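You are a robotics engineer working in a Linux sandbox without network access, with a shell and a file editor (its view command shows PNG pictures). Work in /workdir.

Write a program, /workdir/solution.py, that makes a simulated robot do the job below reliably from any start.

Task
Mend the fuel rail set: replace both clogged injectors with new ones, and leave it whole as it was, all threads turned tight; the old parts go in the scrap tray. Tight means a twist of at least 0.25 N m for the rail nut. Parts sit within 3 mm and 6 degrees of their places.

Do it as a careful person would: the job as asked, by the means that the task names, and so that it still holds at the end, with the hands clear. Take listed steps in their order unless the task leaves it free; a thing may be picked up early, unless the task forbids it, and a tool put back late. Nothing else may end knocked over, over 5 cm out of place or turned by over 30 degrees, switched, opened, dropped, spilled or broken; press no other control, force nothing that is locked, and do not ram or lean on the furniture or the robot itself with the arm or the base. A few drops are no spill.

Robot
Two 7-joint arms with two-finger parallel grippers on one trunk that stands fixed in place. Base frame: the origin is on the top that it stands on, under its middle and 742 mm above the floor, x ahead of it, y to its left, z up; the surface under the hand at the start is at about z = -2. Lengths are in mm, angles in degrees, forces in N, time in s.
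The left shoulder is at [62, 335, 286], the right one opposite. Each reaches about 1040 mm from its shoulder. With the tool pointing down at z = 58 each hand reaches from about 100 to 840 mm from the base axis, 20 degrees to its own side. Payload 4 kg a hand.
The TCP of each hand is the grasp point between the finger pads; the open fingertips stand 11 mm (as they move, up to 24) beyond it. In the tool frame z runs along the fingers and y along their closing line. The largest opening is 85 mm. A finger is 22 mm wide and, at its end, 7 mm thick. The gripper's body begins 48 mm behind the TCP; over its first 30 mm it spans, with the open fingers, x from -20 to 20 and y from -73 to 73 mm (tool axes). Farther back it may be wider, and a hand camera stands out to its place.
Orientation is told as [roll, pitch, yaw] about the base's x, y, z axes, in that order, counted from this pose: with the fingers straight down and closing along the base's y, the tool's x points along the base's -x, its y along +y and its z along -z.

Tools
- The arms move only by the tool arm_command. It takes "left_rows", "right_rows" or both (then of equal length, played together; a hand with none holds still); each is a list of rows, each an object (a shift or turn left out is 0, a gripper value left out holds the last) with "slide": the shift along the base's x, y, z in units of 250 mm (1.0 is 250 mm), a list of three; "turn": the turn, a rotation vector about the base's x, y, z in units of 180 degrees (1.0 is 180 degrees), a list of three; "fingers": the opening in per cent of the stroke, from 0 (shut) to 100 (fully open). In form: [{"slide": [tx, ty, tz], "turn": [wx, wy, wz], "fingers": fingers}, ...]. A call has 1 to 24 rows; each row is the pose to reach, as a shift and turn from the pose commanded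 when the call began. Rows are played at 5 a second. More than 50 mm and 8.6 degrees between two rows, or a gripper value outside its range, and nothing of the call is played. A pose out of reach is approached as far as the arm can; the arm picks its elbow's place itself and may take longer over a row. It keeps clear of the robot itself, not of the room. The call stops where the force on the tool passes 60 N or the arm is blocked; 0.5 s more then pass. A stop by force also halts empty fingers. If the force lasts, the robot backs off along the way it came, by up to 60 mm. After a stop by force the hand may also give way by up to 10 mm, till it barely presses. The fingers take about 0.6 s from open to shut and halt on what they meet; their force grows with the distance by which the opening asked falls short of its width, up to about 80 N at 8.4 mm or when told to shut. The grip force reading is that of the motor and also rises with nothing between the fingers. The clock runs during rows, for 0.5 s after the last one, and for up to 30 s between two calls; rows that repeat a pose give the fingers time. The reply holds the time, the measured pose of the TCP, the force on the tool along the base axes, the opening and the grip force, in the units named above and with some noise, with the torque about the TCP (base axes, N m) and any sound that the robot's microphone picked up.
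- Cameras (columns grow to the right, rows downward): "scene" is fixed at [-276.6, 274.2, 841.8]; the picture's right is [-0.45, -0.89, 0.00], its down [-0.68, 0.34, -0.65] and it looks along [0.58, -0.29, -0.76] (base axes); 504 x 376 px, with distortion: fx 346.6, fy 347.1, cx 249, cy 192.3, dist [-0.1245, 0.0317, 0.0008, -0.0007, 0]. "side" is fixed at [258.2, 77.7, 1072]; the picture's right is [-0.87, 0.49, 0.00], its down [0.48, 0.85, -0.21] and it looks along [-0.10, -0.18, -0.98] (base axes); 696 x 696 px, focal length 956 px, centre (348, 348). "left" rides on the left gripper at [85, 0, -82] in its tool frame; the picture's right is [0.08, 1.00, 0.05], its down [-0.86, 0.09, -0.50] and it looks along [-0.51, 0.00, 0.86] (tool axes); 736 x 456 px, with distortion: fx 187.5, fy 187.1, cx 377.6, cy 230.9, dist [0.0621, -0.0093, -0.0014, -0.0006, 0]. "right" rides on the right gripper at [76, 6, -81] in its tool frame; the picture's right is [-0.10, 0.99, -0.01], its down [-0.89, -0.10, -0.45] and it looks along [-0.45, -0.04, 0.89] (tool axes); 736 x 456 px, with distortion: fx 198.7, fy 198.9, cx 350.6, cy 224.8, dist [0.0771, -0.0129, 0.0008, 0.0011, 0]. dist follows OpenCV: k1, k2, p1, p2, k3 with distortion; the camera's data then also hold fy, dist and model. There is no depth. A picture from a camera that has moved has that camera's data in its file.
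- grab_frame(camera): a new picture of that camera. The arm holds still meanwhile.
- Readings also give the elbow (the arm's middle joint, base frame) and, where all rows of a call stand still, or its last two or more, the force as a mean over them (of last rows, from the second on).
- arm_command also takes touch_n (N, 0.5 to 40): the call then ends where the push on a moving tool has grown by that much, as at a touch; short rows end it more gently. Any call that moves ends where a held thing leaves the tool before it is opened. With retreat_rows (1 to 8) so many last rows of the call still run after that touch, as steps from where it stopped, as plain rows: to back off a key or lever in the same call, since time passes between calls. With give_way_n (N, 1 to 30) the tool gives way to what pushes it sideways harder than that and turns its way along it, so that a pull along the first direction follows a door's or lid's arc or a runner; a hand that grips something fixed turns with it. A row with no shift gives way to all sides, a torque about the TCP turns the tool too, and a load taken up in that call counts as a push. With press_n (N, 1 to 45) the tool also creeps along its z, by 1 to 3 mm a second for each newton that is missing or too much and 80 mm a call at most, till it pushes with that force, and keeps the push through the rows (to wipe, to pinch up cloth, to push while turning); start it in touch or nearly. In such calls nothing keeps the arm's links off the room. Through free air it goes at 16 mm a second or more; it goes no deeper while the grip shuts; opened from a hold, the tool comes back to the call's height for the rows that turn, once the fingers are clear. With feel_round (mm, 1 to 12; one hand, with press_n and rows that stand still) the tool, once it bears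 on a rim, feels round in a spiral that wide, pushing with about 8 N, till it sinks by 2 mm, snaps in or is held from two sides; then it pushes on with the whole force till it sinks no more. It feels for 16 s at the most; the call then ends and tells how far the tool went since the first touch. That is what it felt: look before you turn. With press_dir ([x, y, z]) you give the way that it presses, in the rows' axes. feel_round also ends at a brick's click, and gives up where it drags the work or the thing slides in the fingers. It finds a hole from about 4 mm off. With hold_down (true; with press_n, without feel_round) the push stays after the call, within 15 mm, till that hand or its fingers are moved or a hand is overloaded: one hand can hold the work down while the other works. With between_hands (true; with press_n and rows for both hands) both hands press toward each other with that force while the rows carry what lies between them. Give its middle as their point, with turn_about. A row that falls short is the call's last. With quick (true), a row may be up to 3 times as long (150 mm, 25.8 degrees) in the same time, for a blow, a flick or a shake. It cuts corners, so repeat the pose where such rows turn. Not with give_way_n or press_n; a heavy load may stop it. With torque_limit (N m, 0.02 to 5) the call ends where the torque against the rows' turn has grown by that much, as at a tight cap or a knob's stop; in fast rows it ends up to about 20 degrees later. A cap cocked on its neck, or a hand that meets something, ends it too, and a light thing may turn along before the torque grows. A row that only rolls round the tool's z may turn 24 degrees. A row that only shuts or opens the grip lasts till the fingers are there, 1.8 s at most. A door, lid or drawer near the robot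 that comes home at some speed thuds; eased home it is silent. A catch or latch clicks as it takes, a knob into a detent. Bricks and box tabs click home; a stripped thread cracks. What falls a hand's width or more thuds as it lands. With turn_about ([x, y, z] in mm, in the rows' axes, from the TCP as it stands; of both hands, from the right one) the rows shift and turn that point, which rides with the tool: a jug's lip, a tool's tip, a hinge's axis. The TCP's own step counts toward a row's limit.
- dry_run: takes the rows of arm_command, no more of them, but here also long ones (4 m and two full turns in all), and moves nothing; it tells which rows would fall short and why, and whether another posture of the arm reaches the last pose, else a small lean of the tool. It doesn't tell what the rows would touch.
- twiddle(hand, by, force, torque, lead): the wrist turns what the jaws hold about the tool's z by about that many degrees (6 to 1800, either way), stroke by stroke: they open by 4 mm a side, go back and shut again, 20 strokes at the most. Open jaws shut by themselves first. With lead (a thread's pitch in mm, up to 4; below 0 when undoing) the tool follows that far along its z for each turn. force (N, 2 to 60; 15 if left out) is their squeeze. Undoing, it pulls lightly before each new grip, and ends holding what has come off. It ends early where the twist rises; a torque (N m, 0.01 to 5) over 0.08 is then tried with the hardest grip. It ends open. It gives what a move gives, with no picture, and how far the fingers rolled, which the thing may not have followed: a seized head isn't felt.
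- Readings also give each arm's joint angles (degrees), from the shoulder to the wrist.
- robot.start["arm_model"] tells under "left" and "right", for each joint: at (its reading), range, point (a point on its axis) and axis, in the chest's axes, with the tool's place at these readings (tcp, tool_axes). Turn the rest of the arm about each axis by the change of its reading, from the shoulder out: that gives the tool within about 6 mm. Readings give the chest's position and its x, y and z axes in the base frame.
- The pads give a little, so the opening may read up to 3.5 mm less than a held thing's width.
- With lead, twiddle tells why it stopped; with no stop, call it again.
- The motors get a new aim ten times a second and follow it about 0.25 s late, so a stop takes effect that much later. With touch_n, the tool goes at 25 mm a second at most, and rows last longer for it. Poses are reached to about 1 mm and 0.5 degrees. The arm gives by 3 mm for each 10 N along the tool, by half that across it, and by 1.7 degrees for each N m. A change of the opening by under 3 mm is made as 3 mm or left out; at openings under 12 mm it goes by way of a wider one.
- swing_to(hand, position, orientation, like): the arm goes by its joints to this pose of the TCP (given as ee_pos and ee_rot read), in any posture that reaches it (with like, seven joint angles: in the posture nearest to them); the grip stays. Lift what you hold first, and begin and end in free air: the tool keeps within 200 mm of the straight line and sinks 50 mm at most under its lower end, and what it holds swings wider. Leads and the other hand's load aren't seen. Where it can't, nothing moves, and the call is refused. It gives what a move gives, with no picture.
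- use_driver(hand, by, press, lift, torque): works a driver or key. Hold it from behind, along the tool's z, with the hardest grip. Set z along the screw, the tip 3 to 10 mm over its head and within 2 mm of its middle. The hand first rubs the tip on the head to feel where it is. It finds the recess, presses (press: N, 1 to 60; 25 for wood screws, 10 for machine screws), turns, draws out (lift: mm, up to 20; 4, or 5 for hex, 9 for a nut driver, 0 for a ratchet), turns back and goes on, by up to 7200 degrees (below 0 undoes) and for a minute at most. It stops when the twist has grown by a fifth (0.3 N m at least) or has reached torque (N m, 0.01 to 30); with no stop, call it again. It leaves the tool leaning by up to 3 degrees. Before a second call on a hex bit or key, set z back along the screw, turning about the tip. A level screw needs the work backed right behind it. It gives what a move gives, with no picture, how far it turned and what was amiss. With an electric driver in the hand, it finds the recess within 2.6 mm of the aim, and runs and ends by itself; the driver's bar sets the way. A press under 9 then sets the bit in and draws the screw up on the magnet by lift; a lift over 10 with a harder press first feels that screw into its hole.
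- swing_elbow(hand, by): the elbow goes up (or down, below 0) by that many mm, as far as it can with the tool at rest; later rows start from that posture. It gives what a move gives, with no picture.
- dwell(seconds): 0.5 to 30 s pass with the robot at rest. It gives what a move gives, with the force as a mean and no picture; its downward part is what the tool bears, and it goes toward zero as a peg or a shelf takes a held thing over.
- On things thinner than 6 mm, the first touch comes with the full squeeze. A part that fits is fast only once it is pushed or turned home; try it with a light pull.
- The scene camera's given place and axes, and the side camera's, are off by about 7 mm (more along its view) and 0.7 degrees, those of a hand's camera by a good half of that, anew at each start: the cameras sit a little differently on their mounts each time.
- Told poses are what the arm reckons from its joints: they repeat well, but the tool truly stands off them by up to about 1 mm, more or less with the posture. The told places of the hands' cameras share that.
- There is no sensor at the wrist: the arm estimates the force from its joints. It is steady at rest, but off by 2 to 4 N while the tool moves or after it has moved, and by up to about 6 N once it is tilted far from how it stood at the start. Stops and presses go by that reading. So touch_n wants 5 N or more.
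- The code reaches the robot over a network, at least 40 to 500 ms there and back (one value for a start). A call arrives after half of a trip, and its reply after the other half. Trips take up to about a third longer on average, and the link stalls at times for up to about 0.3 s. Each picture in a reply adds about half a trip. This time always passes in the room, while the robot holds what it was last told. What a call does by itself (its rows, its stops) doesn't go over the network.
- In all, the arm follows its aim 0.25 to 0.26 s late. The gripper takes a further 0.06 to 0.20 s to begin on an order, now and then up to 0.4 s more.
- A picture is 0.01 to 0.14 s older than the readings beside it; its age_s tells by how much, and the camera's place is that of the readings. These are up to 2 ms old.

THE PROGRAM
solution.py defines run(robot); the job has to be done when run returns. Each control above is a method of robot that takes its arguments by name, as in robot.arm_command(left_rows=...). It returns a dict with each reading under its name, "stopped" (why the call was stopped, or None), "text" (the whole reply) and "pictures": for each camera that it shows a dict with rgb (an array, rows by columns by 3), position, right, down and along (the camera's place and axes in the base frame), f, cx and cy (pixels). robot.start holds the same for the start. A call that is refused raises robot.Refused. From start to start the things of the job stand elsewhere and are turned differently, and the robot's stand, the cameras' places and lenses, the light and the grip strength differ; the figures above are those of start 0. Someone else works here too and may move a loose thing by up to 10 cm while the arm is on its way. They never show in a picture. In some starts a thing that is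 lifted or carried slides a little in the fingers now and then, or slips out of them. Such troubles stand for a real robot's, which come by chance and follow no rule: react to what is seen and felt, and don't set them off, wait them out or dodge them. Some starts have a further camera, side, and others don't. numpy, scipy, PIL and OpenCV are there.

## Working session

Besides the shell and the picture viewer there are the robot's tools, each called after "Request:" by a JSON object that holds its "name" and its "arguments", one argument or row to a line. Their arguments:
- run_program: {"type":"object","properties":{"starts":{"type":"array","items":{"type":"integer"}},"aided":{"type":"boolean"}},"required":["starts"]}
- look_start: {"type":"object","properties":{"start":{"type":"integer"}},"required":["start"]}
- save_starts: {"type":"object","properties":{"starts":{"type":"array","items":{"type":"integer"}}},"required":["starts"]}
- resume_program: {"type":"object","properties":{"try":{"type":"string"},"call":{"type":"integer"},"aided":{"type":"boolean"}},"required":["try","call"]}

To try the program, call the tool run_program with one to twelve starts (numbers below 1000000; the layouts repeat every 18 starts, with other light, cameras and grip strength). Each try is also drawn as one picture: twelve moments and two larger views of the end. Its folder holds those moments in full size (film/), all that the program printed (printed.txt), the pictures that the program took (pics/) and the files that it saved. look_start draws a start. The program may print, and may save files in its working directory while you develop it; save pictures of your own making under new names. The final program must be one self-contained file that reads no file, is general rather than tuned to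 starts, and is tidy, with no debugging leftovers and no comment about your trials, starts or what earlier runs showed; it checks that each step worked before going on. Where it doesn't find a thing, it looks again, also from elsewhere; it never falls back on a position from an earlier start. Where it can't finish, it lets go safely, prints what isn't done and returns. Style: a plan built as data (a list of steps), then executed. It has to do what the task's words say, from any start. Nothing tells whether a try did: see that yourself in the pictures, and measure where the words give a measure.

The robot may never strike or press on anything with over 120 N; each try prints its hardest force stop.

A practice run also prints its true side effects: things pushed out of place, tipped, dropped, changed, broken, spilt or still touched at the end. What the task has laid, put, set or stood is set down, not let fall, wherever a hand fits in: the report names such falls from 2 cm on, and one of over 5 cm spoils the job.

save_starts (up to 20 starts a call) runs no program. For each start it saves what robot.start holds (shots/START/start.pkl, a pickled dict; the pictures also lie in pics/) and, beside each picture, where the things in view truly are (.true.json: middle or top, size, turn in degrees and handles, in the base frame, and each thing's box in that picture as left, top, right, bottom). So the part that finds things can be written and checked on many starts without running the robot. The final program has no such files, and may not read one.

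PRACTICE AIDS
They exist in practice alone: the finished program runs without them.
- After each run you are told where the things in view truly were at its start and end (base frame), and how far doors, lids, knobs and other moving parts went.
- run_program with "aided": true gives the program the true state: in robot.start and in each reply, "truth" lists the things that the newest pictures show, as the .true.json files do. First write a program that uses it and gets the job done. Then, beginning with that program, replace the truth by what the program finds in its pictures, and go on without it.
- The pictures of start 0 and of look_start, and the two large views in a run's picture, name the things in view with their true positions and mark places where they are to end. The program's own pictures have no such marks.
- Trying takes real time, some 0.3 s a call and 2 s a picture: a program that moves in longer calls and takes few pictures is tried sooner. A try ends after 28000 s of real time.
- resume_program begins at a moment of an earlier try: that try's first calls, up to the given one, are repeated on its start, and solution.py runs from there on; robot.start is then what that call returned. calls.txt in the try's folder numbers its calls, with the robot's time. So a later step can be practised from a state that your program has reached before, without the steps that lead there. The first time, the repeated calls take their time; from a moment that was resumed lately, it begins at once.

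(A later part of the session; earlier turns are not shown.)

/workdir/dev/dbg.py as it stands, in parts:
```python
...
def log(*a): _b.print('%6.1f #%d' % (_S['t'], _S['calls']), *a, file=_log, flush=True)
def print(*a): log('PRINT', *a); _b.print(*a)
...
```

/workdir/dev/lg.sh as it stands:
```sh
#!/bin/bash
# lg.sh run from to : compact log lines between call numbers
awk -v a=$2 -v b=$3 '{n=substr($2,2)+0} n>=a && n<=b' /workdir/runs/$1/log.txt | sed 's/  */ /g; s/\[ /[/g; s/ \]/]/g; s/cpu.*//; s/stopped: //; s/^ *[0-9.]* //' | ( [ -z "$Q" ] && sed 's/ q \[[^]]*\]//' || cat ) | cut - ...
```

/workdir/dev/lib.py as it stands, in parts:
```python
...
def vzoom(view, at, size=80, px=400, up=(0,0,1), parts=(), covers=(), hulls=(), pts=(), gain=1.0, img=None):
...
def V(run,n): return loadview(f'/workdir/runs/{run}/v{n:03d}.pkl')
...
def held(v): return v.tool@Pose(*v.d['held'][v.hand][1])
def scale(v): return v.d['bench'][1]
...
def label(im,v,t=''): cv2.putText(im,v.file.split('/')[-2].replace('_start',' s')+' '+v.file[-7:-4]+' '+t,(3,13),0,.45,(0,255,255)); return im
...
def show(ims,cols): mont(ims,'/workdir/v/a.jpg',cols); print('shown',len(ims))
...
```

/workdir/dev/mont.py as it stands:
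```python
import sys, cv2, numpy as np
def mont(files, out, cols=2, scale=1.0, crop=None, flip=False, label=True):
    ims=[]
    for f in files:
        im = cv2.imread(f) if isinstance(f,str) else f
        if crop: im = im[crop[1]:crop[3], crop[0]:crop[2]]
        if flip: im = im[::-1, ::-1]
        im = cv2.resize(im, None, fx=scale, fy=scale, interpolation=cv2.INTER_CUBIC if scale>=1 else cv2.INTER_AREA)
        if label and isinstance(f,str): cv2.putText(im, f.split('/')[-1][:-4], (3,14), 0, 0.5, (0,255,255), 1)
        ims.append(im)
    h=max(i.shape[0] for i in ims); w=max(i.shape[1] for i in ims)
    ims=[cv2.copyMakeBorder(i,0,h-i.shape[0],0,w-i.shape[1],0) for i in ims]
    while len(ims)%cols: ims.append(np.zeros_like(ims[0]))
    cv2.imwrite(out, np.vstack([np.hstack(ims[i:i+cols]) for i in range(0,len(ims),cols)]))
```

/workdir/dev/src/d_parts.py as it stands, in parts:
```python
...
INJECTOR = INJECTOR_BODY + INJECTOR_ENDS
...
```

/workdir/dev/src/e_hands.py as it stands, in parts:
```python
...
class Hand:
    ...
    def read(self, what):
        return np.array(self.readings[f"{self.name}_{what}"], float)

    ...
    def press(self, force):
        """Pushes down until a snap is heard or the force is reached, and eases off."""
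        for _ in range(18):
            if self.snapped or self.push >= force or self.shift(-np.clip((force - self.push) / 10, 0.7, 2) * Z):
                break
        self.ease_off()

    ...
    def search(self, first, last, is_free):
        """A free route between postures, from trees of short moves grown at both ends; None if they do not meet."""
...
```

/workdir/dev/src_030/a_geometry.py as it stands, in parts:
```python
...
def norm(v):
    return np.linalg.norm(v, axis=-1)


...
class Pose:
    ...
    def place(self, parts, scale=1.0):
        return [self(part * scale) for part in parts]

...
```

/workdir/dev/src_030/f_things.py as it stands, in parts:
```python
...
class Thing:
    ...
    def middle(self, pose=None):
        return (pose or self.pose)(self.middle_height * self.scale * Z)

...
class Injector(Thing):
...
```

```bash
cd /workdir/dev && cat lib.py; cat src/f_things.py
```

```text
import glob as _g
for _f in sorted(_g.glob('/workdir/dev/src/[a-y]*.py')): exec(compile(open(_f).read(),_f,'exec'))
np.set_printoptions(precision=2,suppress=True,linewidth=200)
from mont import mont
def vzoom(view, at, size=80, px=400, up=(0,0,1), parts=(), covers=(), hulls=(), pts=(), gain=1.0, img=None):
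    at=np.asarray(at,float); eye=view.camera.at; v=at-eye; D=norm(v); v=v/D
    r=unit(np.cross(v,up)); d=np.cross(v,r); g=(np.arange(px)-px/2+.5)/px*size
    uv=view.project(at+g[None,:,None]*r+g[:,None,None]*d).astype(np.float32)
    src=np.clip(view.rgb[...,::-1]*gain,0,255).astype(np.uint8) if img is None else img
    im=cv2.remap(src,uv[...,0],uv[...,1],cv2.INTER_CUBIC)
    def pp(P):
        c=(np.asarray(P,float)-eye)@np.array([r,d,v]).T; return c[:,:2]/np.maximum(c[:,2:],1)*D/size*px+px/2-.5
    if len(parts):
        w,n=outline(view,parts,covers)
        for p in pp(w@np.vstack(parts)): cv2.circle(im,tuple((p*16).astype(int)),12,(0,0,255),-1,cv2.LINE_AA,4)
    for h in hulls: cv2.polylines(im,[cv2.convexHull((pp(h)*16).astype(np.int32))],True,(0,255,255),1,cv2.LINE_AA,4)
    if len(pts):
        for p in pp(pts): cv2.circle(im,tuple((p*16).astype(int)),24,(255,0,255),-1,cv2.LINE_AA,4)
    return im
def fixed(p): return View(p,camera_of(p))
import pickle
def loadview(f, corr=None):
    d=pickle.load(open(f,'rb')); p=dict(d['pic']); p['rgb']=cv2.imdecode(p['rgb'],1)
    v=View(p,camera_of(p)@(corr or Pose(*d['corr']))); v.mount=Pose(*d['mount']); v.tool=camera_of(p)@v.mount.inverse(); v=v.without([v.tool(x) for x in gripper_parts(d['gap'])])
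    v.d=d; v.pic=p; v.tag=d['tag']; v.hand=d['hand']; v.gap=d['gap']; v.file=f
    return v
def views(run): return [loadview(f) for f in sorted(_g.glob(f'/workdir/runs/{run}/v*.pkl'))]
def rtruth(run): return pickle.load(open(f'/workdir/runs/{run}/truth.pkl','rb'))
def vortho(v,z=0,x=(-150,750),y=(-800,800),mm=3,img=None):
    P=np.stack(np.broadcast_arrays(np.arange(x[1],x[0],-mm)[:,None],np.arange(y[1],y[0],-mm)[None],z),-1).astype(float); uv=v.project(P).astype(np.float32)
    src=np.clip(v.rgb[...,::-1]*v.clear[...,None],0,255).astype(np.uint8) if img is None else img
    return cv2.remap(src,uv[...,0],uv[...,1],cv2.INTER_LINEAR)
def bgr(v): return np.clip(v.rgb[...,::-1],0,255).astype(np.uint8)
SURV=['015_start2']+['016_start%d'%i for i in (0,3,7,9,13,16)]

def armparts(v):
    out=[]
    for n in ('left','right'):
        h=Hand.__new__(Hand); h.name=n; h.side=1 if n=='left' else -1; h.shoulder=SHOULDER*(1,h.side,1); h.readings=v.d['readings']; h.held=None
        out+=h.parts() if n!=v.hand else h.arm_parts()
    return out
def survey(r,tags=('start','rest','inner','front')): return [v.without(armparts(v)+STAND_PARTS) for v in views(r) if v.tag in tags]
def tfix(r):
    T=rtruth(r); N=sorted([np.array(t['centre']) for t in T if t['name']=='rail nut'],key=lambda p:-p[1]); s=norm((N[1]-N[0])[:2])/316
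    rail=[t for t in T if t['name']=='fuel rail'][0]
    return upright([*((N[0]+N[1])/2)[:2],rail['centre'][2]-123*s],heading(N[1]-N[0])),s
def seatedparts(F,s): return [p for x in SEATS for p in (F@upright(np.array([x,0,SEAT_HEIGHT])*s)).place(INJECTOR_BODY,s)]
def flat(v,P,a,b,ra,rb,s,k=8,step=5,gain=1.3):
    A=np.arange(ra[0]*k,ra[1]*k)/k; B=np.arange(rb[1]*k,rb[0]*k,-1)/k
    uv=v.project(P(s*(A[None,:,None]*np.array(a)+B[:,None,None]*np.array(b)))).astype(np.float32)
    im=cv2.remap(np.clip(v.rgb[...,::-1]*gain,0,255).astype(np.uint8),uv[...,0],uv[...,1],cv2.INTER_CUBIC); g=im.copy()
    for i,x in enumerate(A):
        if x%step==0: cv2.line(g,(i,0),(i,len(B)),(0,255,255),1)
    for i,x in enumerate(B):
        if x%step==0: cv2.line(g,(0,i),(len(A),i),(0,255,255),1)
    im=cv2.addWeighted(im,.85,g,.15,0)
    for i,x in enumerate(A):
        if x%(2*step)==0: cv2.putText(im,str(int(x)),(i+1,10),0,.35,(0,0,255))
    for i,x in enumerate(B):
        if x%(2*step)==0: cv2.putText(im,str(int(x)),(1,i-1),0,.35,(0,0,255))
    return im
def V(run,n): return loadview(f'/workdir/runs/{run}/v{n:03d}.pkl')
def meta(run): return [(int(f[-7:-4]),pickle.load(open(f,'rb'))) for f in sorted(_g.glob(f'/workdir/runs/{run}/v*.pkl'))]
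def runs(p): return [f.split('/')[-1] for f in sorted(_g.glob(f'/workdir/runs/{p}_start*'))]
def sel(p,who='',tag=''): return [V(r,n) for r in runs(p) for n,d in meta(r) if who in d['who'] and tag in (d['tag'] or '')]
def held(v): return v.tool@Pose(*v.d['held'][v.hand][1])
def scale(v): return v.d['bench'][1]
def frame(v): return Pose(*v.d['bench'][0])
def label(im,v,t=''): cv2.putText(im,v.file.split('/')[-2].replace('_start',' s')+' '+v.file[-7:-4]+' '+t,(3,13),0,.45,(0,255,255)); return im
def near(v,p,kind=''): return min((t for t in v.d['truth'] if 'centre' in t and kind in t['name']),key=lambda t:norm(p-t['centre']),default=None)
def show(ims,cols): mont(ims,'/workdir/v/a.jpg',cols); print('shown',len(ims))
def bench_of(r):
    import os
    f='/tmp/bench_%s.pkl'%r
    if not os.path.exists(f): pickle.dump(Bench([v.without(armparts(v)+STAND_PARTS) for v in (V(r,n) for n in range(1,9))]),open(f,'wb'))
    return pickle.load(open(f,'rb'))
def sync(b,d):
    b.frame=Pose(*d['bench'][0]); b.scale=d['bench'][1]
    for t,(_,p),l in zip(b.things,d['bench'][2],d.get('lost') or [0]*9): t.pose=Pose(*p); t.scale=b.scale; t.lost=l
def pairs(r,kind='nut'):
    M=meta(r); skip=False
    for (n,d),(m,e) in zip(M,M[1:]):
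        if skip: skip=False; continue
        if kind in (d['tag'] or '') and 'look_at' in d['who'].split('<') and 'look_at' in e['who'].split('<') and e['truth']:
            skip=True; vs=[V(r,n),V(r,m)]; table=frame(vs[0]).at[2]
            class T: pass
            sg=[]
            for v in vs: t=T(); t.camera=v.tool; sg.append((t,v.tool.backed(-100).at))
            place=crossing(sg); far=norm(place-vs[0].tool.at)>200
            if angle_between(vs[0].tool.axes[:,2],vs[1].tool.axes[:,2])<5:
                t=vs[0].tool; place=t.at+t.axes[:,2]*(table+10-t.at[2])/t.axes[2,2]; far=norm(place-t.at)>200
            yield n,[v.without(armparts(v)) for v in vs],place,far,e
def worker_at(r,n):
    from truth import start
    class Rb:
        class Refused(Exception): pass
        def dry_run(s,**k): return dict(text='every row is in reach')
    b=bench_of(r); v=V(r,n); sync(b,v.d); rb=Rb(); rb.start=start(0); w=Worker(rb); w.bench=b; w.hands[0].readings.update(v.d['readings'])
    for h in w.hands:
        h.aim=h.pose
        if h.name==v.hand: h.mount=v.mount
    return w
# ---------------------------------------------------------------- the loose things

WORK_AREA = (-80, 760), (-680, 680)
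FAINT_MATCH, GOOD_MATCH = 0.3, 0.55
FIXED = 1e-3


@dataclass(eq=False)
class Grasp:
    """A way to take a thing. `laying` are the tool's axes for setting it down again, unless it then points down.

    Held by its "top" a thing can be mounted, by its "side" handed over; if the hold is "awkward", only set down.
    """
    tool: Pose
    width: float
    hold: str = "top"
    cost: float = 0.0
    laying: np.ndarray = None


def above_table(tool, width, table):
    """A tool pose, drawn back as far as the opened fingertips need to clear the table."""
    lowest = tool(box((-11, 11), (-width / 2 - 13, width / 2 + 13), (fingertip(width),)))[:, 2].min()
    return tool.backed(max(0, table + 1.5 - lowest) / max(-tool.axes[2, 2], 0.1))


@dataclass(eq=False)
class Thing:
    """A loose part with its pose as last seen or left. `home` is where `taker` took it off the set."""
    pose: Pose
    scale: float
    mounted: bool = True
    lost: bool = False
    home: Pose = None
    taker: Hand = None

    slides, sure_outlines = (FIXED, 3, FIXED, FIXED), 2

    def parts(self, pose=None):
        return (pose or self.pose).place(self.shape, self.scale)

    def middle(self, pose=None):
        return (pose or self.pose)(self.middle_height * self.scale * Z)

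    def centred(self, middle, axes):
        """The pose with these axes in which its middle is at a point."""
        return Pose(middle, axes).backed(self.middle_height * self.scale)

    def nudged(self, pose, change):
        """A pose shifted and turned about the thing's middle, in its own axes."""
        pose = Pose(self.middle(pose), pose.axes).nudged(change)
        return self.centred(pose.at, pose.axes)

    def top_grasp(self, facing, pose=None, lean=0):
        """The grasp along the thing's own z, or leaning off it, with the camera toward this heading in its frame."""
        width = self.top_width * self.scale
        tips = from_above((self.tip_height * self.scale + abs(lean) / 12) * Z, facing).nudged((0, 0, 0, 0, lean, 0))
        tool = (pose or self.pose) @ tips.backed(fingertip(width))
        return Grasp(tool, width, cost=abs(lean) / 6, laying=tool.axes if lean else None)

    def grasps(self, table):
        if self.pose.axes[2, 2] > 0.7:
            return [self.top_grasp(facing) for facing in self.facings]
        return self.lying_grasps(table)

    def homes(self):
        """The poses in which it may go back on the set."""
        return [self.home]

    def find(self, views, near, reach, table):
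        """The pose round a place in which it matches the views best, and how well, from 0 to 1."""
        fits = [fit for fit in self.fits(views, near, reach, table) if -8 < self.middle(fit[0])[2] - table < 175]
        return max(fits, key=lambda fit: fit[1], default=(self.pose, 0.0))

    def seen_at(self, pose):
        """Takes a sighting, unless it only confirms where a hand has left the thing, which is known more exactly."""
        if self.lost or norm(np.vstack(self.parts(pose)) - np.vstack(self.parts())).max() > self.sight_error:
            self.pose, self.lost = pose, False

    def fit_in_hand(self, views, grip):
        """Refines the thing's pose in a hand from views that are given in the tool frame."""
        pivot = upright((fingertip(self.top_width) - 4) * Z)
        spreads, count, offsets = (*self.slides, 0.3, FIXED), self.sure_outlines, (0,)
        if len(views) > 1:
            spreads, count, offsets = (2, 2, 5, self.slides[3], 0.3, 3), None, (0, -4, 4)

        def slid(x):
            return pivot.nudged((x[0], 0, x[1], x[5], x[2], 0)) @ pivot.inverse() @ grip @ upright(ORIGIN, x[3])

        fits = []
        for aside, sunk, tilt in itertools.product(offsets, (0, 3.5, 7), offsets):
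            start = (aside, sunk, 0, 0, 0, 2 * tilt)
            x, shares = align(views, lambda x: self.outlines(slid(x + start).moved(x[4] * Y))[:count], spreads)
            fits.append((shares.mean() - norm(start) / 200, x + start))
        return slid(max(fits, key=lambda fit: fit[0])[1])


def nut_outlines(pose, scale, face=1):
    return [(tint, [pose(edge * scale)], []) for tint, edge in NUT_EDGES[face]]


def dark_spots(view):
    """The pixels in the middle of small dark spots, the darkest first."""
    light = np.log(view.tint("light") + 10)
    depth = np.max([cv2.GaussianBlur(light, (0, 0), 2 * size) - cv2.GaussianBlur(light, (0, 0), size)
                    for size in (1, 1.8, 3.2, 5)], axis=0)
    peaks = (depth == cv2.dilate(depth, np.ones((9, 9)))) & (depth > 0.08) & (view.clear > 0)
    return np.argwhere(peaks)[np.argsort(-depth[peaks]), ::-1]


def knurling(views, places):
    """For each place, how many times more speckled all views are there than on the empty table round it."""
    ratios, (disc, ring) = [], lathe(*((0, radius) for radius in (3, 6, 9, 18, 21, 24)), sides=12).reshape(2, 3, 12, 3)
    for view in views:
        speckle = np.sqrt(cv2.cornerMinEigenVal(np.log(view.tint("light") + 10), 3).clip(0))
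        inner = sample(speckle * view.clear, view.project(places[:, None, None] + disc)).mean(1)
        outer = sample(np.where(view.empty, speckle, 1), view.project(places[:, None, None] + ring)).max(1)
        ratio = np.percentile(inner, 25, axis=1) / (np.percentile(outer, 30, axis=1) + 0.004)
        ratios.append(ratio * sample(view.empty, view.project(places)))
    return np.min(ratios, axis=0)


class Nut(Thing):
    name, shape, facings = "nut", [NUT], dict.fromkeys(range(0, 360, 20), 0)
    middle_height, tip_height, top_width, sight_error = 7.5, 2.5, 24.6, 3.5

    def homes(self):
        return [upright(self.home.at, yaw) for yaw in self.facings]

    def outlines(self, pose):
        return nut_outlines(pose, self.scale)

    def likeness(self, views, middles, axes):
        """For each place, how much the views show a nut there: a dark hole in an even face with a sharp rim."""
        total = np.zeros(len(middles))
        for view, (side, rings) in itertools.product(views, NUT_RINGS.items()):
            facing = unit(view.camera.at - middles) @ axes[:, 2] * side > 0.25
            pixels = view.project(middles[facing, None] + self.centred(ORIGIN, axes)(rings * self.scale))
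            hole, face, inner, outer = np.split(np.log(sample(view.tint("light"), pixels) + 10), 4, axis=1)
            rim = np.minimum(abs(inner - outer), 0.5).mean(1)
            depth = np.minimum(np.median(face, axis=1) - hole.mean(1), 0.6)
            total[facing] += (rim + depth - 2 * face.std(1)).clip(0) * (sample(view.clear, pixels) > 0.99).all(1)
        return total

    def lying_flat(self, views, middle):
        """Its pose round this middle. With its boss up, the rim lies lower than the hole, and the face is uneven."""
        def hole(x):
            return [("dark", [top + x + lathe((0, 4.1)) * self.scale], [])]

        def rim(x):
            return [("any", [top + lathe((-1.75 - x[0], 11.9)) * self.scale], [])]

        half = self.middle_height * self.scale * Z
        top = middle + half
        top = top + align(views, hole, (2, 2, 2), (4, 3, 2))[0]
        step = 1.75 + align(views, rim, (4,), (2.5, 2.5, 2.5))[0][0]
        fan = np.multiply.outer(np.linspace(6.5, 10, 8) * self.scale, [turn(Z * way) @ X for way in range(-50, 51, 10)])
        lights = [sample(view.tint("light"), view.project(upright(top, heading(view.camera.at - top))(fan)))
                  for view in views]
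        unevenness = np.ptp(np.log(np.add(lights, 10)), axis=1).mean(1).min()
        return self.centred(top - half, DOWN if step + 15 * unevenness > 3.2 else np.eye(3))

    def fit_on_edge(self, views, middle):
        """Its pose round this middle in which its bright side stands out most, and how well that matches."""
        def placed(middle, yaw, up=Z):
            return self.centred(middle, axes_from(turn(Z * yaw) @ X, up))

        middles, yaws = middle + box(range(-10, 11), range(-10, 11), (-2, 0, 2)), range(0, 360, 6)
        contrasts = np.zeros((len(yaws), len(middles)))
        for view in views:
            light = np.log(view.tint("light") + 10)
            light += 0.3 * cv2.morphologyEx(light, cv2.MORPH_GRADIENT, np.ones((3, 3)))
            for row, yaw in zip(contrasts, yaws):
                on, off = (sample(light, view.project(middles[:, None] + points))
                           for points in placed(ORIGIN, yaw, view.camera.at - middle).place(NUT_SIDE, self.scale))
                row += (on.mean(1) - off.mean(1) - 0.6 * (on.std(1) + off.std(1))) / len(views)
        way, place = np.unravel_index(contrasts.argmax(), contrasts.shape)
        speckle = knurling(views, middles[place] + box((-4, 0, 4), (-4, 0, 4), (0,))).max()
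        return placed(middles[place], yaws[way]), min(speckle / 5, 0.54 + contrasts.max() / 4)

    def fit(self, views, pose):
        if abs(pose.axes[2, 2]) < 0.5:
            return self.fit_on_edge(views, self.middle(pose))
        face = 1 if pose.axes[2, 2] > 0 else -1
        x, shares = align(views, lambda x: nut_outlines(pose.moved(x), self.scale, face), (2, 2, 2), (4, 3, 2.5, 2.5))
        return pose.moved(x), shares.mean()

    def proven_fit(self, views, pose):
        """A fit as lying flat that counts as far as each view shows a nut's face there."""
        pose, match = self.fit(views, pose if self.mounted else self.lying_flat(views, self.middle(pose)))
        likeness = [self.likeness([view], self.middle(pose)[None], pose.axes) for view in views]
        return pose, match * np.clip(2 * np.array(likeness), 0, 1).mean()

    def fits(self, views, near, reach, table):
        """Fits close by, wherever a hole may be seen, and on its edge at the most speckled spot."""
        holes, half = [dark_spots(view)[:150] for view in views], self.middle_height * self.scale
        flat = np.vstack([view.hit(spots, table + height) - half * Z for view, spots in zip(views, holes) if len(spots)
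                          for height in np.arange(9, 170, 2.5)] + [near])
        flat, guesses = flat[norm((flat - near)[:, :2]) <= reach], []
        close_by = near + box(np.arange(-9, 10), np.arange(-9, 10), np.arange(-10, 11, 2))
        for middles, axes in ((close_by, np.eye(3)), (flat, np.eye(3)), (flat, DOWN)):
            likeness = self.likeness(views, middles, axes)
            for _ in range(2):
                middle = middles[likeness.argmax()]
                guesses += [self.centred(middle, axes)] * bool(likeness.max() > 0.2)
                likeness[norm(middles - middle) < 20] = 0
        spots = Chart.around((*near[:2], table + 12), reach + 1, 4).points.reshape(-1, 3)
        on_edge = self.fit_on_edge(views, spots[knurling(views, spots).argmax()])
        return [self.proven_fit(views, pose) for pose in guesses] + [on_edge]

    def grasps(self, table):
        """One that is not upright is rolled that way as it is set down; from a cramped place it is only taken out."""
        axis, width = self.pose.axes[:, 2], self.top_width * self.scale
        face = round(axis[2] * 0.75)
        grasps, roll = (super().grasps(table), 0) if face > 0 else ([], 72 if face else 48)
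        ways = range(0, 360, 20) if face else [heading(axis)]
        leans = -24, -12, 0, 12, 24, 32, 40
        for way, (facing, least, most), lean in itertools.product(ways, ((0, -40, 32), (180, -32, 40)), leans):
            ahead, across = turn(Z * way).T[:2]
            tool = from_above(self.middle() - ahead * lean / 6, way + facing).turned(across * lean)
            tool = above_table(tool.backed(fingertip(width) - 6), width, table)
            if roll and least + roll <= lean <= most:
                rolled = tool.turned(across * -roll)
                grasps.append(Grasp(tool, width, "awkward", max(lean, roll - lean) / 30, rolled.axes))
            grasps += [Grasp(tool @ upright((aside, 0, -3)), width, "awkward", 8 + abs(aside) / 7, tool.axes)
                       for aside in (-7, 0, 7)]
        return grasps


def rail_outlines(pose, scale, covers=()):
    valve = pose.place(RAIL_VALVE, scale)
    return [("blue", pose.place([RAIL_TUBE, *RAIL_EARS, *RAIL_CUPS], scale), [*valve, *covers]), ("any", valve, [])]


def blue_streak(views, height, shortest):
    """The middle and direction of the long blue patch at this height, and its length; None without one."""
    chart = Chart(*WORK_AREA, height, 2.5)
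    blue = cv2.dilate(np.uint8(chart.votes(views, lambda view: view.mask("blue")) > 0.55), np.ones((7, 7)))
    for pose, (length, width) in map(rectangle, chart.patches(blue, 16 * shortest)):
        if length > shortest and width < max(70, length / 4.5):
            return pose, length
    return None


class Rail(Thing):
    name, shape, facings = "rail", RAIL, {0: 0, 180: 0}
    middle_height, tip_height, top_width, sight_error = 22.0, 8.0, 22.0, 5.0

    def outlines(self, pose):
        return rail_outlines(pose, self.scale)

    def overlap(self, views, pose):
        return overlap(views, *self.outlines(pose)[0])

    def fit(self, views, pose):
        """Where it comes out nearly level, on its cups or on its side, it is fitted as level."""
        def refined(pose, turns, *reaches):
            x, shares = align(views, lambda x: self.outlines(self.nudged(pose, x)), (8, 5, 5, *turns), *reaches)
            return self.nudged(pose, x), shares

        pose, shares = refined(pose, (10, 3, 3), (12, 8, 6, 4, 3, 2.5))
        upward = np.round(pose.axes[2] * 0.6)
        if upward.any() and abs(pose.axes[2, 0]) < 0.04 and angle_between(pose.axes[2], upward) < 12:
            level = self.centred(self.middle(pose), turn(np.degrees(np.cross(pose.axes @ upward, Z))) @ pose.axes)
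            pose, shares = refined(level, FIXED + 2 * abs(upward))
        return pose, 0.6 * self.overlap(views, pose) + shares @ (0.3, 0.1)

    def fits(self, views, near, reach, table):
        """Fits from where it was, and from the ends of the blue streak in each view and in all of them together."""
        way, sightings = self.pose.axes[:, 0], []
        for view, streak in ((view, blue_streak([view], near[2], 140)) for view in views):
            if streak:
                pose, length = streak
                way = pose.axes[:, 0] * np.copysign(1, pose.axes[:, 0] @ way)
                sightings.append([(view, pose.at + end * way * length / 2) for end in (-1, 1)])
        guesses = []
        for group in [[ends] for ends in sightings] + [sightings] * (len(sightings) > 1):
            first, last = map(crossing, zip(*group))
            along, spare = unit(last - first), norm(last - first) / 2 - 178 * self.scale
            axes = axes_from(along, Z)[:, (2, 0, 1)]
            guesses += [self.centred((first + last) / 2 + shift * along, axes @ turn(X * roll))
                        for roll in range(0, 360, 90) for shift in (-spare, 0, spare)]
        guesses.sort(key=lambda pose: -self.overlap(views, pose))
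        likeliest = max((self.fit(views, pose) for pose in [self.pose] + guesses[:3]), key=lambda fit: fit[1])
        rolled = [self.nudged(likeliest[0], (0, 0, 0, roll, 0, 0)) for roll in (90, 180, 270)]
        return [likeliest] + [self.fit(views, pose) for pose in rolled]

    def lying_grasps(self, table):
        """Across the tube, between two cups or over one, so that its middle stays free for the other hand."""
        down = self.pose.axes[:, 1] * np.copysign(1, -self.pose.axes[2, 1])
        grasps = []
        for (x, low, cost), end, facing in itertools.product(((36, 0, 0), (72, 13, 0.5)), (-1, 1), (-1, 1)):
            width = (31 - low) * self.scale
            spot = self.pose(np.array([end * x, 0, (31 + low) / 2]) * self.scale)
            tool = Pose(spot, axes_from(down, self.pose.axes[:, 0] * facing))
            grasps.append(Grasp(above_table(tool.backed(fingertip(width) - 8), width, table), width, "side", cost))
        return grasps


@dataclass(eq=False)
class Injector(Thing):
    tint: str = "green"

    name, shape, facings = "injector", INJECTOR, {facing: (wrap(facing + 90) / 60) ** 2 for facing in range(0, 360, 15)}
    middle_height, tip_height, top_width, sight_error = 39.0, 55.0, 12.8, 0.0
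    slides, sure_outlines = (FIXED, 3, 5, 10), 1

    def outlines(self, pose):
        body, ends = pose.place(INJECTOR_BODY, self.scale), pose.place(INJECTOR_ENDS, self.scale)
        return [(self.tint, body, ends + pose.place(INJECTOR_SOCKET, self.scale)), ("any", ends, body),
                ("line", pose.place(INJECTOR_RINGS, self.scale), body + ends)]

    def overlap(self, views, pose=None):
        return overlap(views, *self.outlines(pose or self.pose)[0])

    def fit(self, views, pose):
        x, shares = align(views, lambda x: self.outlines(self.nudged(pose, x)), (4, 4, 4, 5, 5, 20))
        pose = self.nudged(pose, x)
        return pose, 0.6 * self.overlap(views, pose) + shares @ (0.2, 0.1, 0.1)

    def best_fits(self, views, guesses, count):
        """Fits from so many of the likeliest guesses that differ clearly."""
        different = []
        for guess in sorted(guesses, key=lambda pose: -self.overlap(views, pose)):
            if len(different) < count and all(norm(guess.way_to(other)[1]) > 35 for other in different):
                different.append(guess)
        return [self.fit(views, guess) for guess in different]

    def rolled_fits(self, views, pose):
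        return self.best_fits(views, [pose @ upright(ORIGIN, roll) for roll in range(0, 360, 15)], 2)

    def fits(self, views, near, reach, table):
        """Fits at the nearest patch of its colour, whichever way it lies or stands there."""
        chart, sightings = Chart.around(near, reach + 30, 1.5), []
        for view in views:
            patches = chart.patches(chart.votes([view], lambda view: view.mask(self.tint)) > 0.5, 150, 2500)
            middles = [patch.mean(0) for patch in patches if norm(patch.mean(0) - near) < reach]
            sightings += [(view, middle) for middle in sorted(middles, key=lambda middle: norm(middle - near))[:1]]
        if not sightings:
            return []
        middle, rests = crossing(sightings), [turn(Y * 90) @ turn(Z * roll) for roll in (10, 170, 270)] + [np.eye(3)]
        turned = [turn(Z * yaw) @ rest for yaw in range(0, 360, 15) for rest in rests]
        fits = self.best_fits(views, [self.centred(middle + 2 * axes[:, 1], axes) for axes in turned], 4)
        likeliest = max(fits, key=lambda fit: fit[1])[0]
        return fits + [fit for end_for_end in (0, 180)
                       for fit in self.rolled_fits(views, self.nudged(likeliest, (0, 0, 0, 0, end_for_end, 0)))]

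    def grasps(self, table):
        """A seated one may also be taken at a lean, which lets an arm get at it from close by."""
        leans = (-9, 9) if self.mounted else ()
        return super().grasps(table) + [self.top_grasp(facing, lean=lean) for facing in self.facings for lean in leans]

    def lying_grasps(self, table):
        """Across the nozzle end or, where that is cramped, elsewhere."""
        axis = self.pose.axes[:, 2]
        across, grasps = unit(np.cross(axis, Z)), []
        down, levelling = np.cross(axis, across), tilted(self.pose.axes, 90) @ self.pose.axes.T
        for (hold, height, width, closing, cost), pitch, lean, facing in itertools.product(
                [("side", 12, 17.8, across, 0), ("side", 17.5, 19.8, across, 0.7),
                 ("awkward", 62, 12.8, across, 0.5), ("awkward", 32, 63.5, axis, 0.5)],
                (0, -13, 13, -26, 26, -39, 39), (0, -9, 9), (-1, 1)):
            along = np.cross(closing, down)
            axes = turn(along * lean) @ turn(closing * pitch) @ axes_from(down, along * facing)
            spot, width = self.pose((height + 0.12 * pitch * (closing is across)) * self.scale * Z), width * self.scale
            tool = above_table(Pose(spot, axes).backed(fingertip(width) - 8), width, table)
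            grasps.append(Grasp(tool, width, hold, cost + (pitch / 30) ** 2 + (lean / 8) ** 2, levelling @ axes))
        return grasps
```

```bash
cd /workdir/dev && W=200 ./lg.sh 036_start121 268 296 | grep -v "follow<travel"; cat > t52.py <<'E'
from lib import *
r='036_start121'
ims=[]
for n in range(35,46):
    v=V(r,n)
    hs=v.d['held']
    if v.hand in hs:
        P=held(v); inj=Injector(P,scale(v))
        ims.append(label(vzoom(v,inj.middle(),130,400,up=tuple(P.axes[:,2]),parts=P.place(INJECTOR,scale(v))),v,v.d['who'][:22]))
show(ims,4)
E
python3 t52.py
```

```text
#268 view 35 left look<look<look_at
#268 SEE injector find match 0.84 [227.2 -247.3 17.8] yaw 51.3 tilt 92.8 
#268 STEP fit the first new injector
#271 view 36 left look<look<look_at
#274 view 37 left look<look<look_at
#274 SEE injector find match 0.72 [323.5 131.4 27.8] yaw 130.4 tilt 2.4 
#277 L unwind<send_to_rest<go [369.5 540.6 379.8] [0.2 0. -120.] g 85.3 F [0 -1 0] T 0.14
#278 R set_gap<travel<travel [369.8 -540.2 380.3] [0.3 0. 119.9] g 24.8 F [0 0 0] T -0.06
#282 view 38 right look<look<pick_up
#282 SEE injector fit match 0.74 [322.9 132.4 28.5] yaw 126.7 tilt 1.3 
#282 SEE injector fit match 0.76 [323.2 132.2 32.] yaw 124.8 tilt 3.8 
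#283 R follow<move<settle [321.3 129.3 95.6] [0.5 -0.9 141.7] g 24.8 F [-1 0 1] T 0.1
#284 R follow<move<settle [320.4 129. 96.2] [0.2 -1.4 141.7] g 24.8 F [-1 0 -1] T 0.14
#285 R shift<feel<close_on [319.7 129.6 75.9] [0.2 -1.4 141.7] g 24.8 F [0 1 0] T 0.32
#286 R set_gap<close_on<pick_up [319.9 129.6 75.9] [0.6 -1.6 141.7] g 12.8 F [0 0 -1] T 0.24
#287 view 39 right look<take<lift
#287 SEE injector fit_in_hand [323.2 132.3 28.6] yaw 129.5 tilt 0.6 grip [2.2 -0. 78.1] chg [1.8 -0. -0.2] [-0. 1.8 -2.8] 
#288 R shift<lift<pick_up [319.9 129.1 106.5] [0.6 -1.6 141.7] g 12.8 F [0 -1 0] T 0.12
#289 R follow<move<travel [320.7 129.1 150.7] [0.6 -1.6 141.7] g 12.8 F [0 0 0] T -0.02
#293 R ease_posture<travel<travel [273.8 99.1 149.4] [-0.2 0.1 -77.8] g 12.8 F [-1 -1 1] T 0.11 right hand out of reach, approached as far as the arm can: row 1
#294 view 40 right look<check_grip<lower_home
#294 SEE injector fit_in_hand [268.7 99.4 100.9] yaw -87.0 tilt 0.4 grip [0.7 -0. 79.3] chg [0.3 -0. 1.1] [-0. 0.3 -5.8] 
#295 R follow<move<settle [272.5 97.7 139.7] [0.1 1.4 -81.] g 12.8 F [0 -1 0] T 0.11
#296 R follow<move<settle [273.9 97.9 139.5] [-0.5 1.8 -81.] g 12.8 F [-1 0 0] T -0.01
shown 7
```

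View /workdir/v/a.jpg

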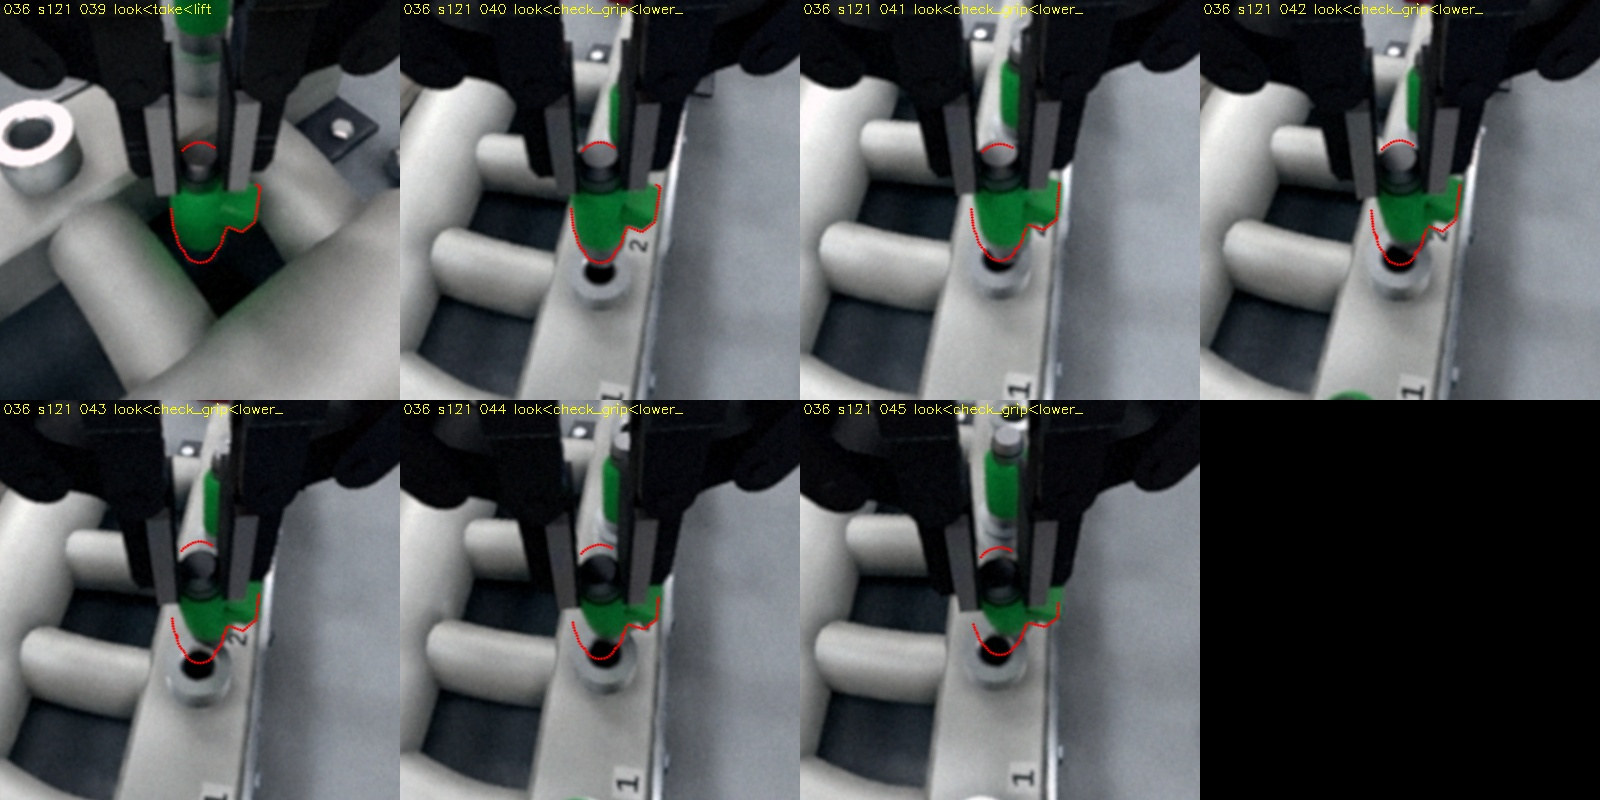

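```bash
cd /workdir/dev && cat > t53.py <<'E'
import re,glob,numpy as np
np.set_printoptions(precision=1,suppress=True,linewidth=200)
def pos(l): return np.array(re.search(r'\[([^\]]*)\]',l).group(1).split(),float)
rows=[]
for f in sorted(glob.glob('/workdir/runs/03[056]_start*/log.txt')+glob.glob('/workdir/runs/02[89]_start*/log.txt')):
    L=open(f).read().split('\n'); miss=0; press=[]; last=None; seen=''; how=''
    for l in L:
        if 'SEE injector fit match' in l: seen=l
        if 'close_on<pick_up' in l: how='pick '+(re.search(r'tilt (\S+)',prev).group(1) if prev else '')
        if 'close_on<hand_over' in l: how='hand'
        if 'close_on<fit_new' in l: how='again'
        if 'SEE injector fit match' in l: prev=lastfit if 'SEE injector fit match' in before else l; lastfit=l
        if 'STEP' in l: prev=None; miss=0
        before=l
        if 'shift<lower_home<snap_in' in l: miss+=1
        if 'shift<feel<lower_home' in l: last=l
        if 'shift<press<snap_in' in l: press.append(l)
        if 'let_go<snap_in' in l and 'set_gap' in l or 'does not snap' in l:
            d=(pos(press[-1])-pos(last)) if press else np.zeros(3)
            mx=max([np.linalg.norm((pos(p)-pos(last))[:2]) for p in press]+[0])
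            rows.append((f.split('/')[-2],how,miss,len(press),d,mx,'NO' if 'not snap' in l else ''))
            miss=0; press=[]
print(len(rows),'insertions; misses',sum(r[2]>0 for r in rows))
for k in ('pick','hand','again'): print(k,sum(r[1].startswith(k) for r in rows),sum(r[1].startswith(k) and r[2]>0 for r in rows))
for r in rows:
    if r[2] or r[5]>3: print(*r)
print(np.sort([r[5] for r in rows]))
print(sorted(float(r[1].split()[1]) for r in rows if r[1].startswith('pick') and len(r[1].split())>1))
E
python3 t53.py
```

```text
113 insertions; misses 7
pick 4 3
hand 105 4
again 4 0
028_start84 hand 2 1 [0. 0. 0.] 0.0 
028_start85 pick 1.2 2 8 [ 0.5  0.6 -2. ] 1.562049935181333 
028_start86 hand 3 19 [  0.7   0.3 -32.5] 2.5495097567963985 NO
030_start103 pick 1.6 2 1 [0. 0. 0.] 0.0 
035_start111 hand 1 9 [ 1.6  0.  -1.4] 1.599999999999966 
035_start117 hand 1 10 [ 1.7 -0.4 -1.8] 1.7464249196573127 
036_start121 pick 1.3 5 12 [-3.4  8.2 -6.7] 9.55248658727139 NO
[0.  0.  0.  0.  0.  0.  0.  0.  0.  0.  0.  0.  0.  0.  0.  0.  0.  0.  0.  0.  0.  0.  0.  0.  0.  0.  0.  0.  0.  0.  0.  0.  0.  0.  0.  0.1 0.1 0.1 0.1 0.1 0.1 0.1 0.1 0.2 0.3 0.4 0.4 0.4 0.5
 0.5 0.6 0.6 0.6 0.6 0.6 0.6 0.6 0.6 0.6 0.7 0.7 0.8 0.8 0.8 0.8 0.8 0.9 0.9 0.9 0.9 0.9 0.9 0.9 0.9 0.9 0.9 0.9 1.  1.  1.1 1.1 1.1 1.1 1.1 1.1 1.1 1.2 1.2 1.2 1.3 1.4 1.4 1.5 1.5 1.6 1.6 1.6 1.6
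 1.7 1.8 1.9 1.9 2.1 2.2 2.4 2.4 2.5 2.5 2.5 2.5 2.6 2.7 9.6]
[0.8, 1.2, 1.3, 1.6]
```

```bash
cd /workdir/dev && for r in 028_start85 030_start103; do echo == $r; n=$(grep -n "shift<lower_home<snap_in" ../runs/$r/log.txt | head -1 | sed 's/.*#\([0-9]*\) .*/\1/'); W=150 ./lg.sh $r $((n-22)) $((n+14)) | grep -v "follow<travel\|view"; done; grep -l "SEE injector fit match.*tilt 0.8" ../runs/0[23]*/log.txt
```

```text
== 028_start85
#235 SEE injector find match 0.74 [322.4 132.3 29.2] yaw 126.4 tilt 3.5 
#236 L set_gap<travel<travel [323.7 129.4 148.8] [0.3 0. -119.8] g 24.8 F [-1 -1 0] T -0.19
#240 L ease_posture<travel<travel [322.5 127.3 115.6] [3.1 0.9 36.6] g 24.8 F [-1 -2 2] T -0.14 left hand out of reach, approached as far as the arm c
#241 SEE injector fit match 0.74 [323.7 131.9 29.2] yaw 129.5 tilt 1.2 
#241 SEE injector fit match 0.75 [323.6 131.1 31.2] yaw 126.5 tilt 2.9 
#242 L follow<move<settle [318.5 128.5 96.5] [-0.4 -0.8 39.1] g 24.8 F [-2 0 1] T -0.07
#243 L follow<move<settle [319.2 127.7 96.3] [-0.6 -1.3 39.6] g 24.8 F [-1 -1 0] T -0.01
#244 L shift<feel<close_on [319.2 127.6 76.1] [-0.6 -1.3 39.6] g 24.8 F [0 -2 0] T 0.11
#245 L set_gap<close_on<pick_up [319.3 127.6 76.3] [-0.6 -1.3 39.6] g 12.9 F [0 -2 0] T 0.11
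#246 SEE injector fit_in_hand [323.9 130.9 28.7] yaw 130.8 tilt 0.6 grip [0.9 0. 78.5] chg [1.2 0. 0.4] [-0. 1.2 -1.2] 
#247 L shift<lift<pick_up [319.3 127.9 106.5] [-0.6 -1.3 39.6] g 12.9 F [-1 -1 -1] T -0.14
#248 L follow<move<travel [318.6 127.3 151.4] [-0.6 -1.3 39.6] g 12.9 F [-1 -1 -1] T -0.2
#251 SEE injector fit_in_hand [268.1 98.9 97.4] yaw -88.0 tilt 0.6 grip [-1.1 0. 81.3] chg [-0.7 0. 3.3] [0. -0.7 -5.1] 
#252 L follow<move<settle [272.5 99. 140.9] [0. 1.7 173.5] g 12.9 F [-1 -1 0] T 0.11
#253 L shift<feel<lower_home [272.8 98.9 131.6] [0. 1.7 173.5] g 12.9 F [-1 -1 0] T 0.25 stopped in row 9 (left hand): the force on the tool changed b
#254 L shift<feel<lower_home [272.8 98.9 131.6] [0. 1.7 173.5] g 12.9 F [0 -2 1] T 0.11 stopped in row 5 (left hand): the force on the tool changed by
#255 L shift<lower_home<snap_in [272.3 99.4 141.5] [0. 1.7 173.5] g 12.9 F [0 -1 -2] T -0.24
#256 SEE injector fit_in_hand [268.7 99.8 90.9] yaw -96.3 tilt 1.8 grip [-0.2 0. 81.3] chg [0.1 0. 3.2] [-0. 0.1 -0.2] 
#257 L follow<move<settle [275.3 99.2 141.1] [0.2 1.2 177.9] g 12.9 F [1 -1 -1] T -0.17
#258 L shift<feel<lower_home [275.7 99. 132.] [0.2 1.2 177.8] g 12.9 F [-1 -2 1] T 0.0 stopped in row 9 (left hand): the force on the tool changed by 
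#259 L shift<feel<lower_home [276. 98.8 132.] [0.2 1.2 177.8] g 12.9 F [-2 -2 1] T -0.02 stopped in row 5 (left hand): the force on the tool changed b
#260 L shift<lower_home<snap_in [275.3 99.4 140.8] [0.2 1.2 177.9] g 12.9 F [-1 -1 -2] T -0.16
#261 SEE injector fit_in_hand [270.9 99.5 92.2] yaw -93.0 tilt 0.8 grip [-0.8 -0. 79.4] chg [-0.4 -0. 1.3] [-0. -0.4 0.9] 
#262 L follow<move<settle [271.3 98.7 139.2] [0. 1.7 179.2] g 12.9 F [0 -1 -2] T -0.13
#263 L shift<feel<lower_home [272. 98.6 120.9] [0. 1.7 179.2] g 12.9 F [-1 -1 1] T 0.02 stopped in row 14 (left hand): the force on the tool changed b
#264 L shift<feel<lower_home [272. 98.4 120.9] [0. 1.7 179.2] g 12.9 F [-1 0 2] T -0.07 stopped in row 5 (left hand): the force on the tool changed by
#265 L shift<press<snap_in [271.8 98.3 120.8] [-0.1 1.8 179.2] g 12.9 F [0 0 5] T -0.06
#266 L shift<press<snap_in [271.8 98.5 120.8] [0.1 1.9 179.2] g 12.9 F [0 0 9] T -0.06
#267 L shift<press<snap_in [271.9 98.2 120.7] [-0.1 1.8 179.2] g 12.9 F [-2 2 15] T -0.08
#268 L shift<press<snap_in [272.1 98.2 120.6] [0. 1.9 179.2] g 12.9 F [-2 2 20] T -0.09
#269 L shift<press<snap_in [272.2 98.1 120.4] [0.1 1.9 179.2] g 12.9 F [-2 2 24] T -0.05
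== 030_start103
#297 SEE injector find match 0.71 [323.7 130.8 26.8] yaw 128.6 tilt 1.2 
#300 R set_gap<travel<travel [369.9 -540. 379.6] [-0.2 0.1 120.3] g 24.9 F [-3 2 -1] T -0.09
#304 SEE injector fit match 0.72 [323.7 131.2 26.7] yaw 127.3 tilt 1.6 
#304 SEE injector fit match 0.77 [324.9 130.7 30.4] yaw 125.4 tilt 3.3 
#305 R follow<move<settle [321.3 127.5 94.1] [0.9 -1. 142.3] g 24.9 F [0 2 0] T 0.08
#306 R shift<feel<close_on [320.8 128. 73.9] [0.9 -1. 142.3] g 24.9 F [0 1 0] T 0.15
#307 R set_gap<close_on<pick_up [320.9 128.1 74.1] [0.9 -1. 142.3] g 12.9 F [0 1 0] T 0.15
#308 SEE injector fit_in_hand [324.2 130.6 27.] yaw 130.7 tilt 1.1 grip [1.8 -0. 77.9] chg [1.6 -0. -0.3] [-0. 1.6 -3.4] 
#309 R shift<lift<pick_up [321. 128.1 104.2] [0.9 -1. 142.3] g 12.9 F [-1 0 -3] T -0.03
#310 R follow<move<travel [322.4 128.4 149.7] [0.8 -1. 142.3] g 12.9 F [-2 0 0] T -0.04
#314 SEE injector fit_in_hand [269.8 98. 99.7] yaw -88.0 tilt 0.1 grip [0.5 -0. 78.1] chg [0.3 -0. -0.1] [-0. 0.3 -4.6] 
#315 R follow<move<settle [274.3 98.4 138.2] [-0.1 1.1 -79.1] g 12.9 F [0 0 2] T 0.14
#316 R shift<feel<lower_home [274.4 98.8 129.7] [-0.1 1.2 -79.1] g 12.9 F [0 -1 0] T 0.35 stopped in row 10 (right hand): the force on the tool change
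#317 R shift<feel<lower_home [274.5 98.9 129.7] [-0.1 1.1 -79.1] g 12.9 F [-1 0 0] T 0.18 stopped in row 6 (right hand): the force on the tool changed
#318 R shift<lower_home<snap_in [274.4 98.2 137.9] [-0.1 1.1 -79.1] g 12.9 F [0 -1 0] T 0.0
#319 SEE injector fit_in_hand [269.2 100. 91.6] yaw -91.2 tilt 2.7 grip [1.7 -0. 77.2] chg [1.6 -0. -0.9] [-0. 1.6 -2.9] 
#320 R follow<move<settle [273.8 101.6 137.7] [0.1 0.7 -77.6] g 12.9 F [0 -2 1] T -0.12
#321 R follow<move<settle [273.3 100.1 136.3] [-0.2 0. -77.1] g 12.9 F [0 -1 0] T 0.01
#322 R follow<move<settle [274.2 101.6 137.5] [0.2 -0.2 -77.4] g 12.9 F [0 0 1] T -0.01
#323 R shift<feel<lower_home [274.3 101.6 130.] [0.2 -0.2 -77.5] g 12.9 F [-1 0 2] T -0.03 stopped in row 10 (right hand): the force on the tool chang
#324 R shift<feel<lower_home [274.4 101.7 130.] [0.2 -0.2 -77.5] g 12.9 F [-1 0 2] T -0.1 stopped in row 6 (right hand): the force on the tool changed
#325 R shift<lower_home<snap_in [274.2 101.8 136.7] [0.3 -0.1 -77.5] g 12.9 F [0 0 0] T -0.25
#326 SEE injector fit_in_hand [269.6 101.8 90.] yaw -88.3 tilt 0.3 grip [0.2 -0. 77.6] chg [0.1 -0. -0.6] [-0. 0.1 -4.2] 
#327 R follow<move<settle [274.9 96.1 137.9] [0. 1.4 -78.4] g 12.9 F [0 1 1] T -0.17
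#328 R shift<feel<lower_home [275.3 97.7 117.7] [0.7 1.1 -78.4] g 12.9 F [-2 1 14] T -0.1 heard: snap
#329 R shift<press<snap_in [275.3 97.7 117.7] [0.6 1.2 -78.4] g 12.9 F [0 4 5] T -0.12
#330 R set_gap<let_go<snap_in [274.3 98.2 117.4] [0.9 1. -78.4] g 25.2 F [1 0 1] T -0.08
#331 R follow<move<let_go [275.4 94.7 150.7] [-0.2 1.6 -78.4] g 25.2 F [0 -1 0] T -0.18
#332 R follow<move<travel [275.3 94.2 165.1] [-0.2 1.5 -78.4] g 25.2 F [-1 -1 0] T -0.2
../runs/029_start67/log.txt
```

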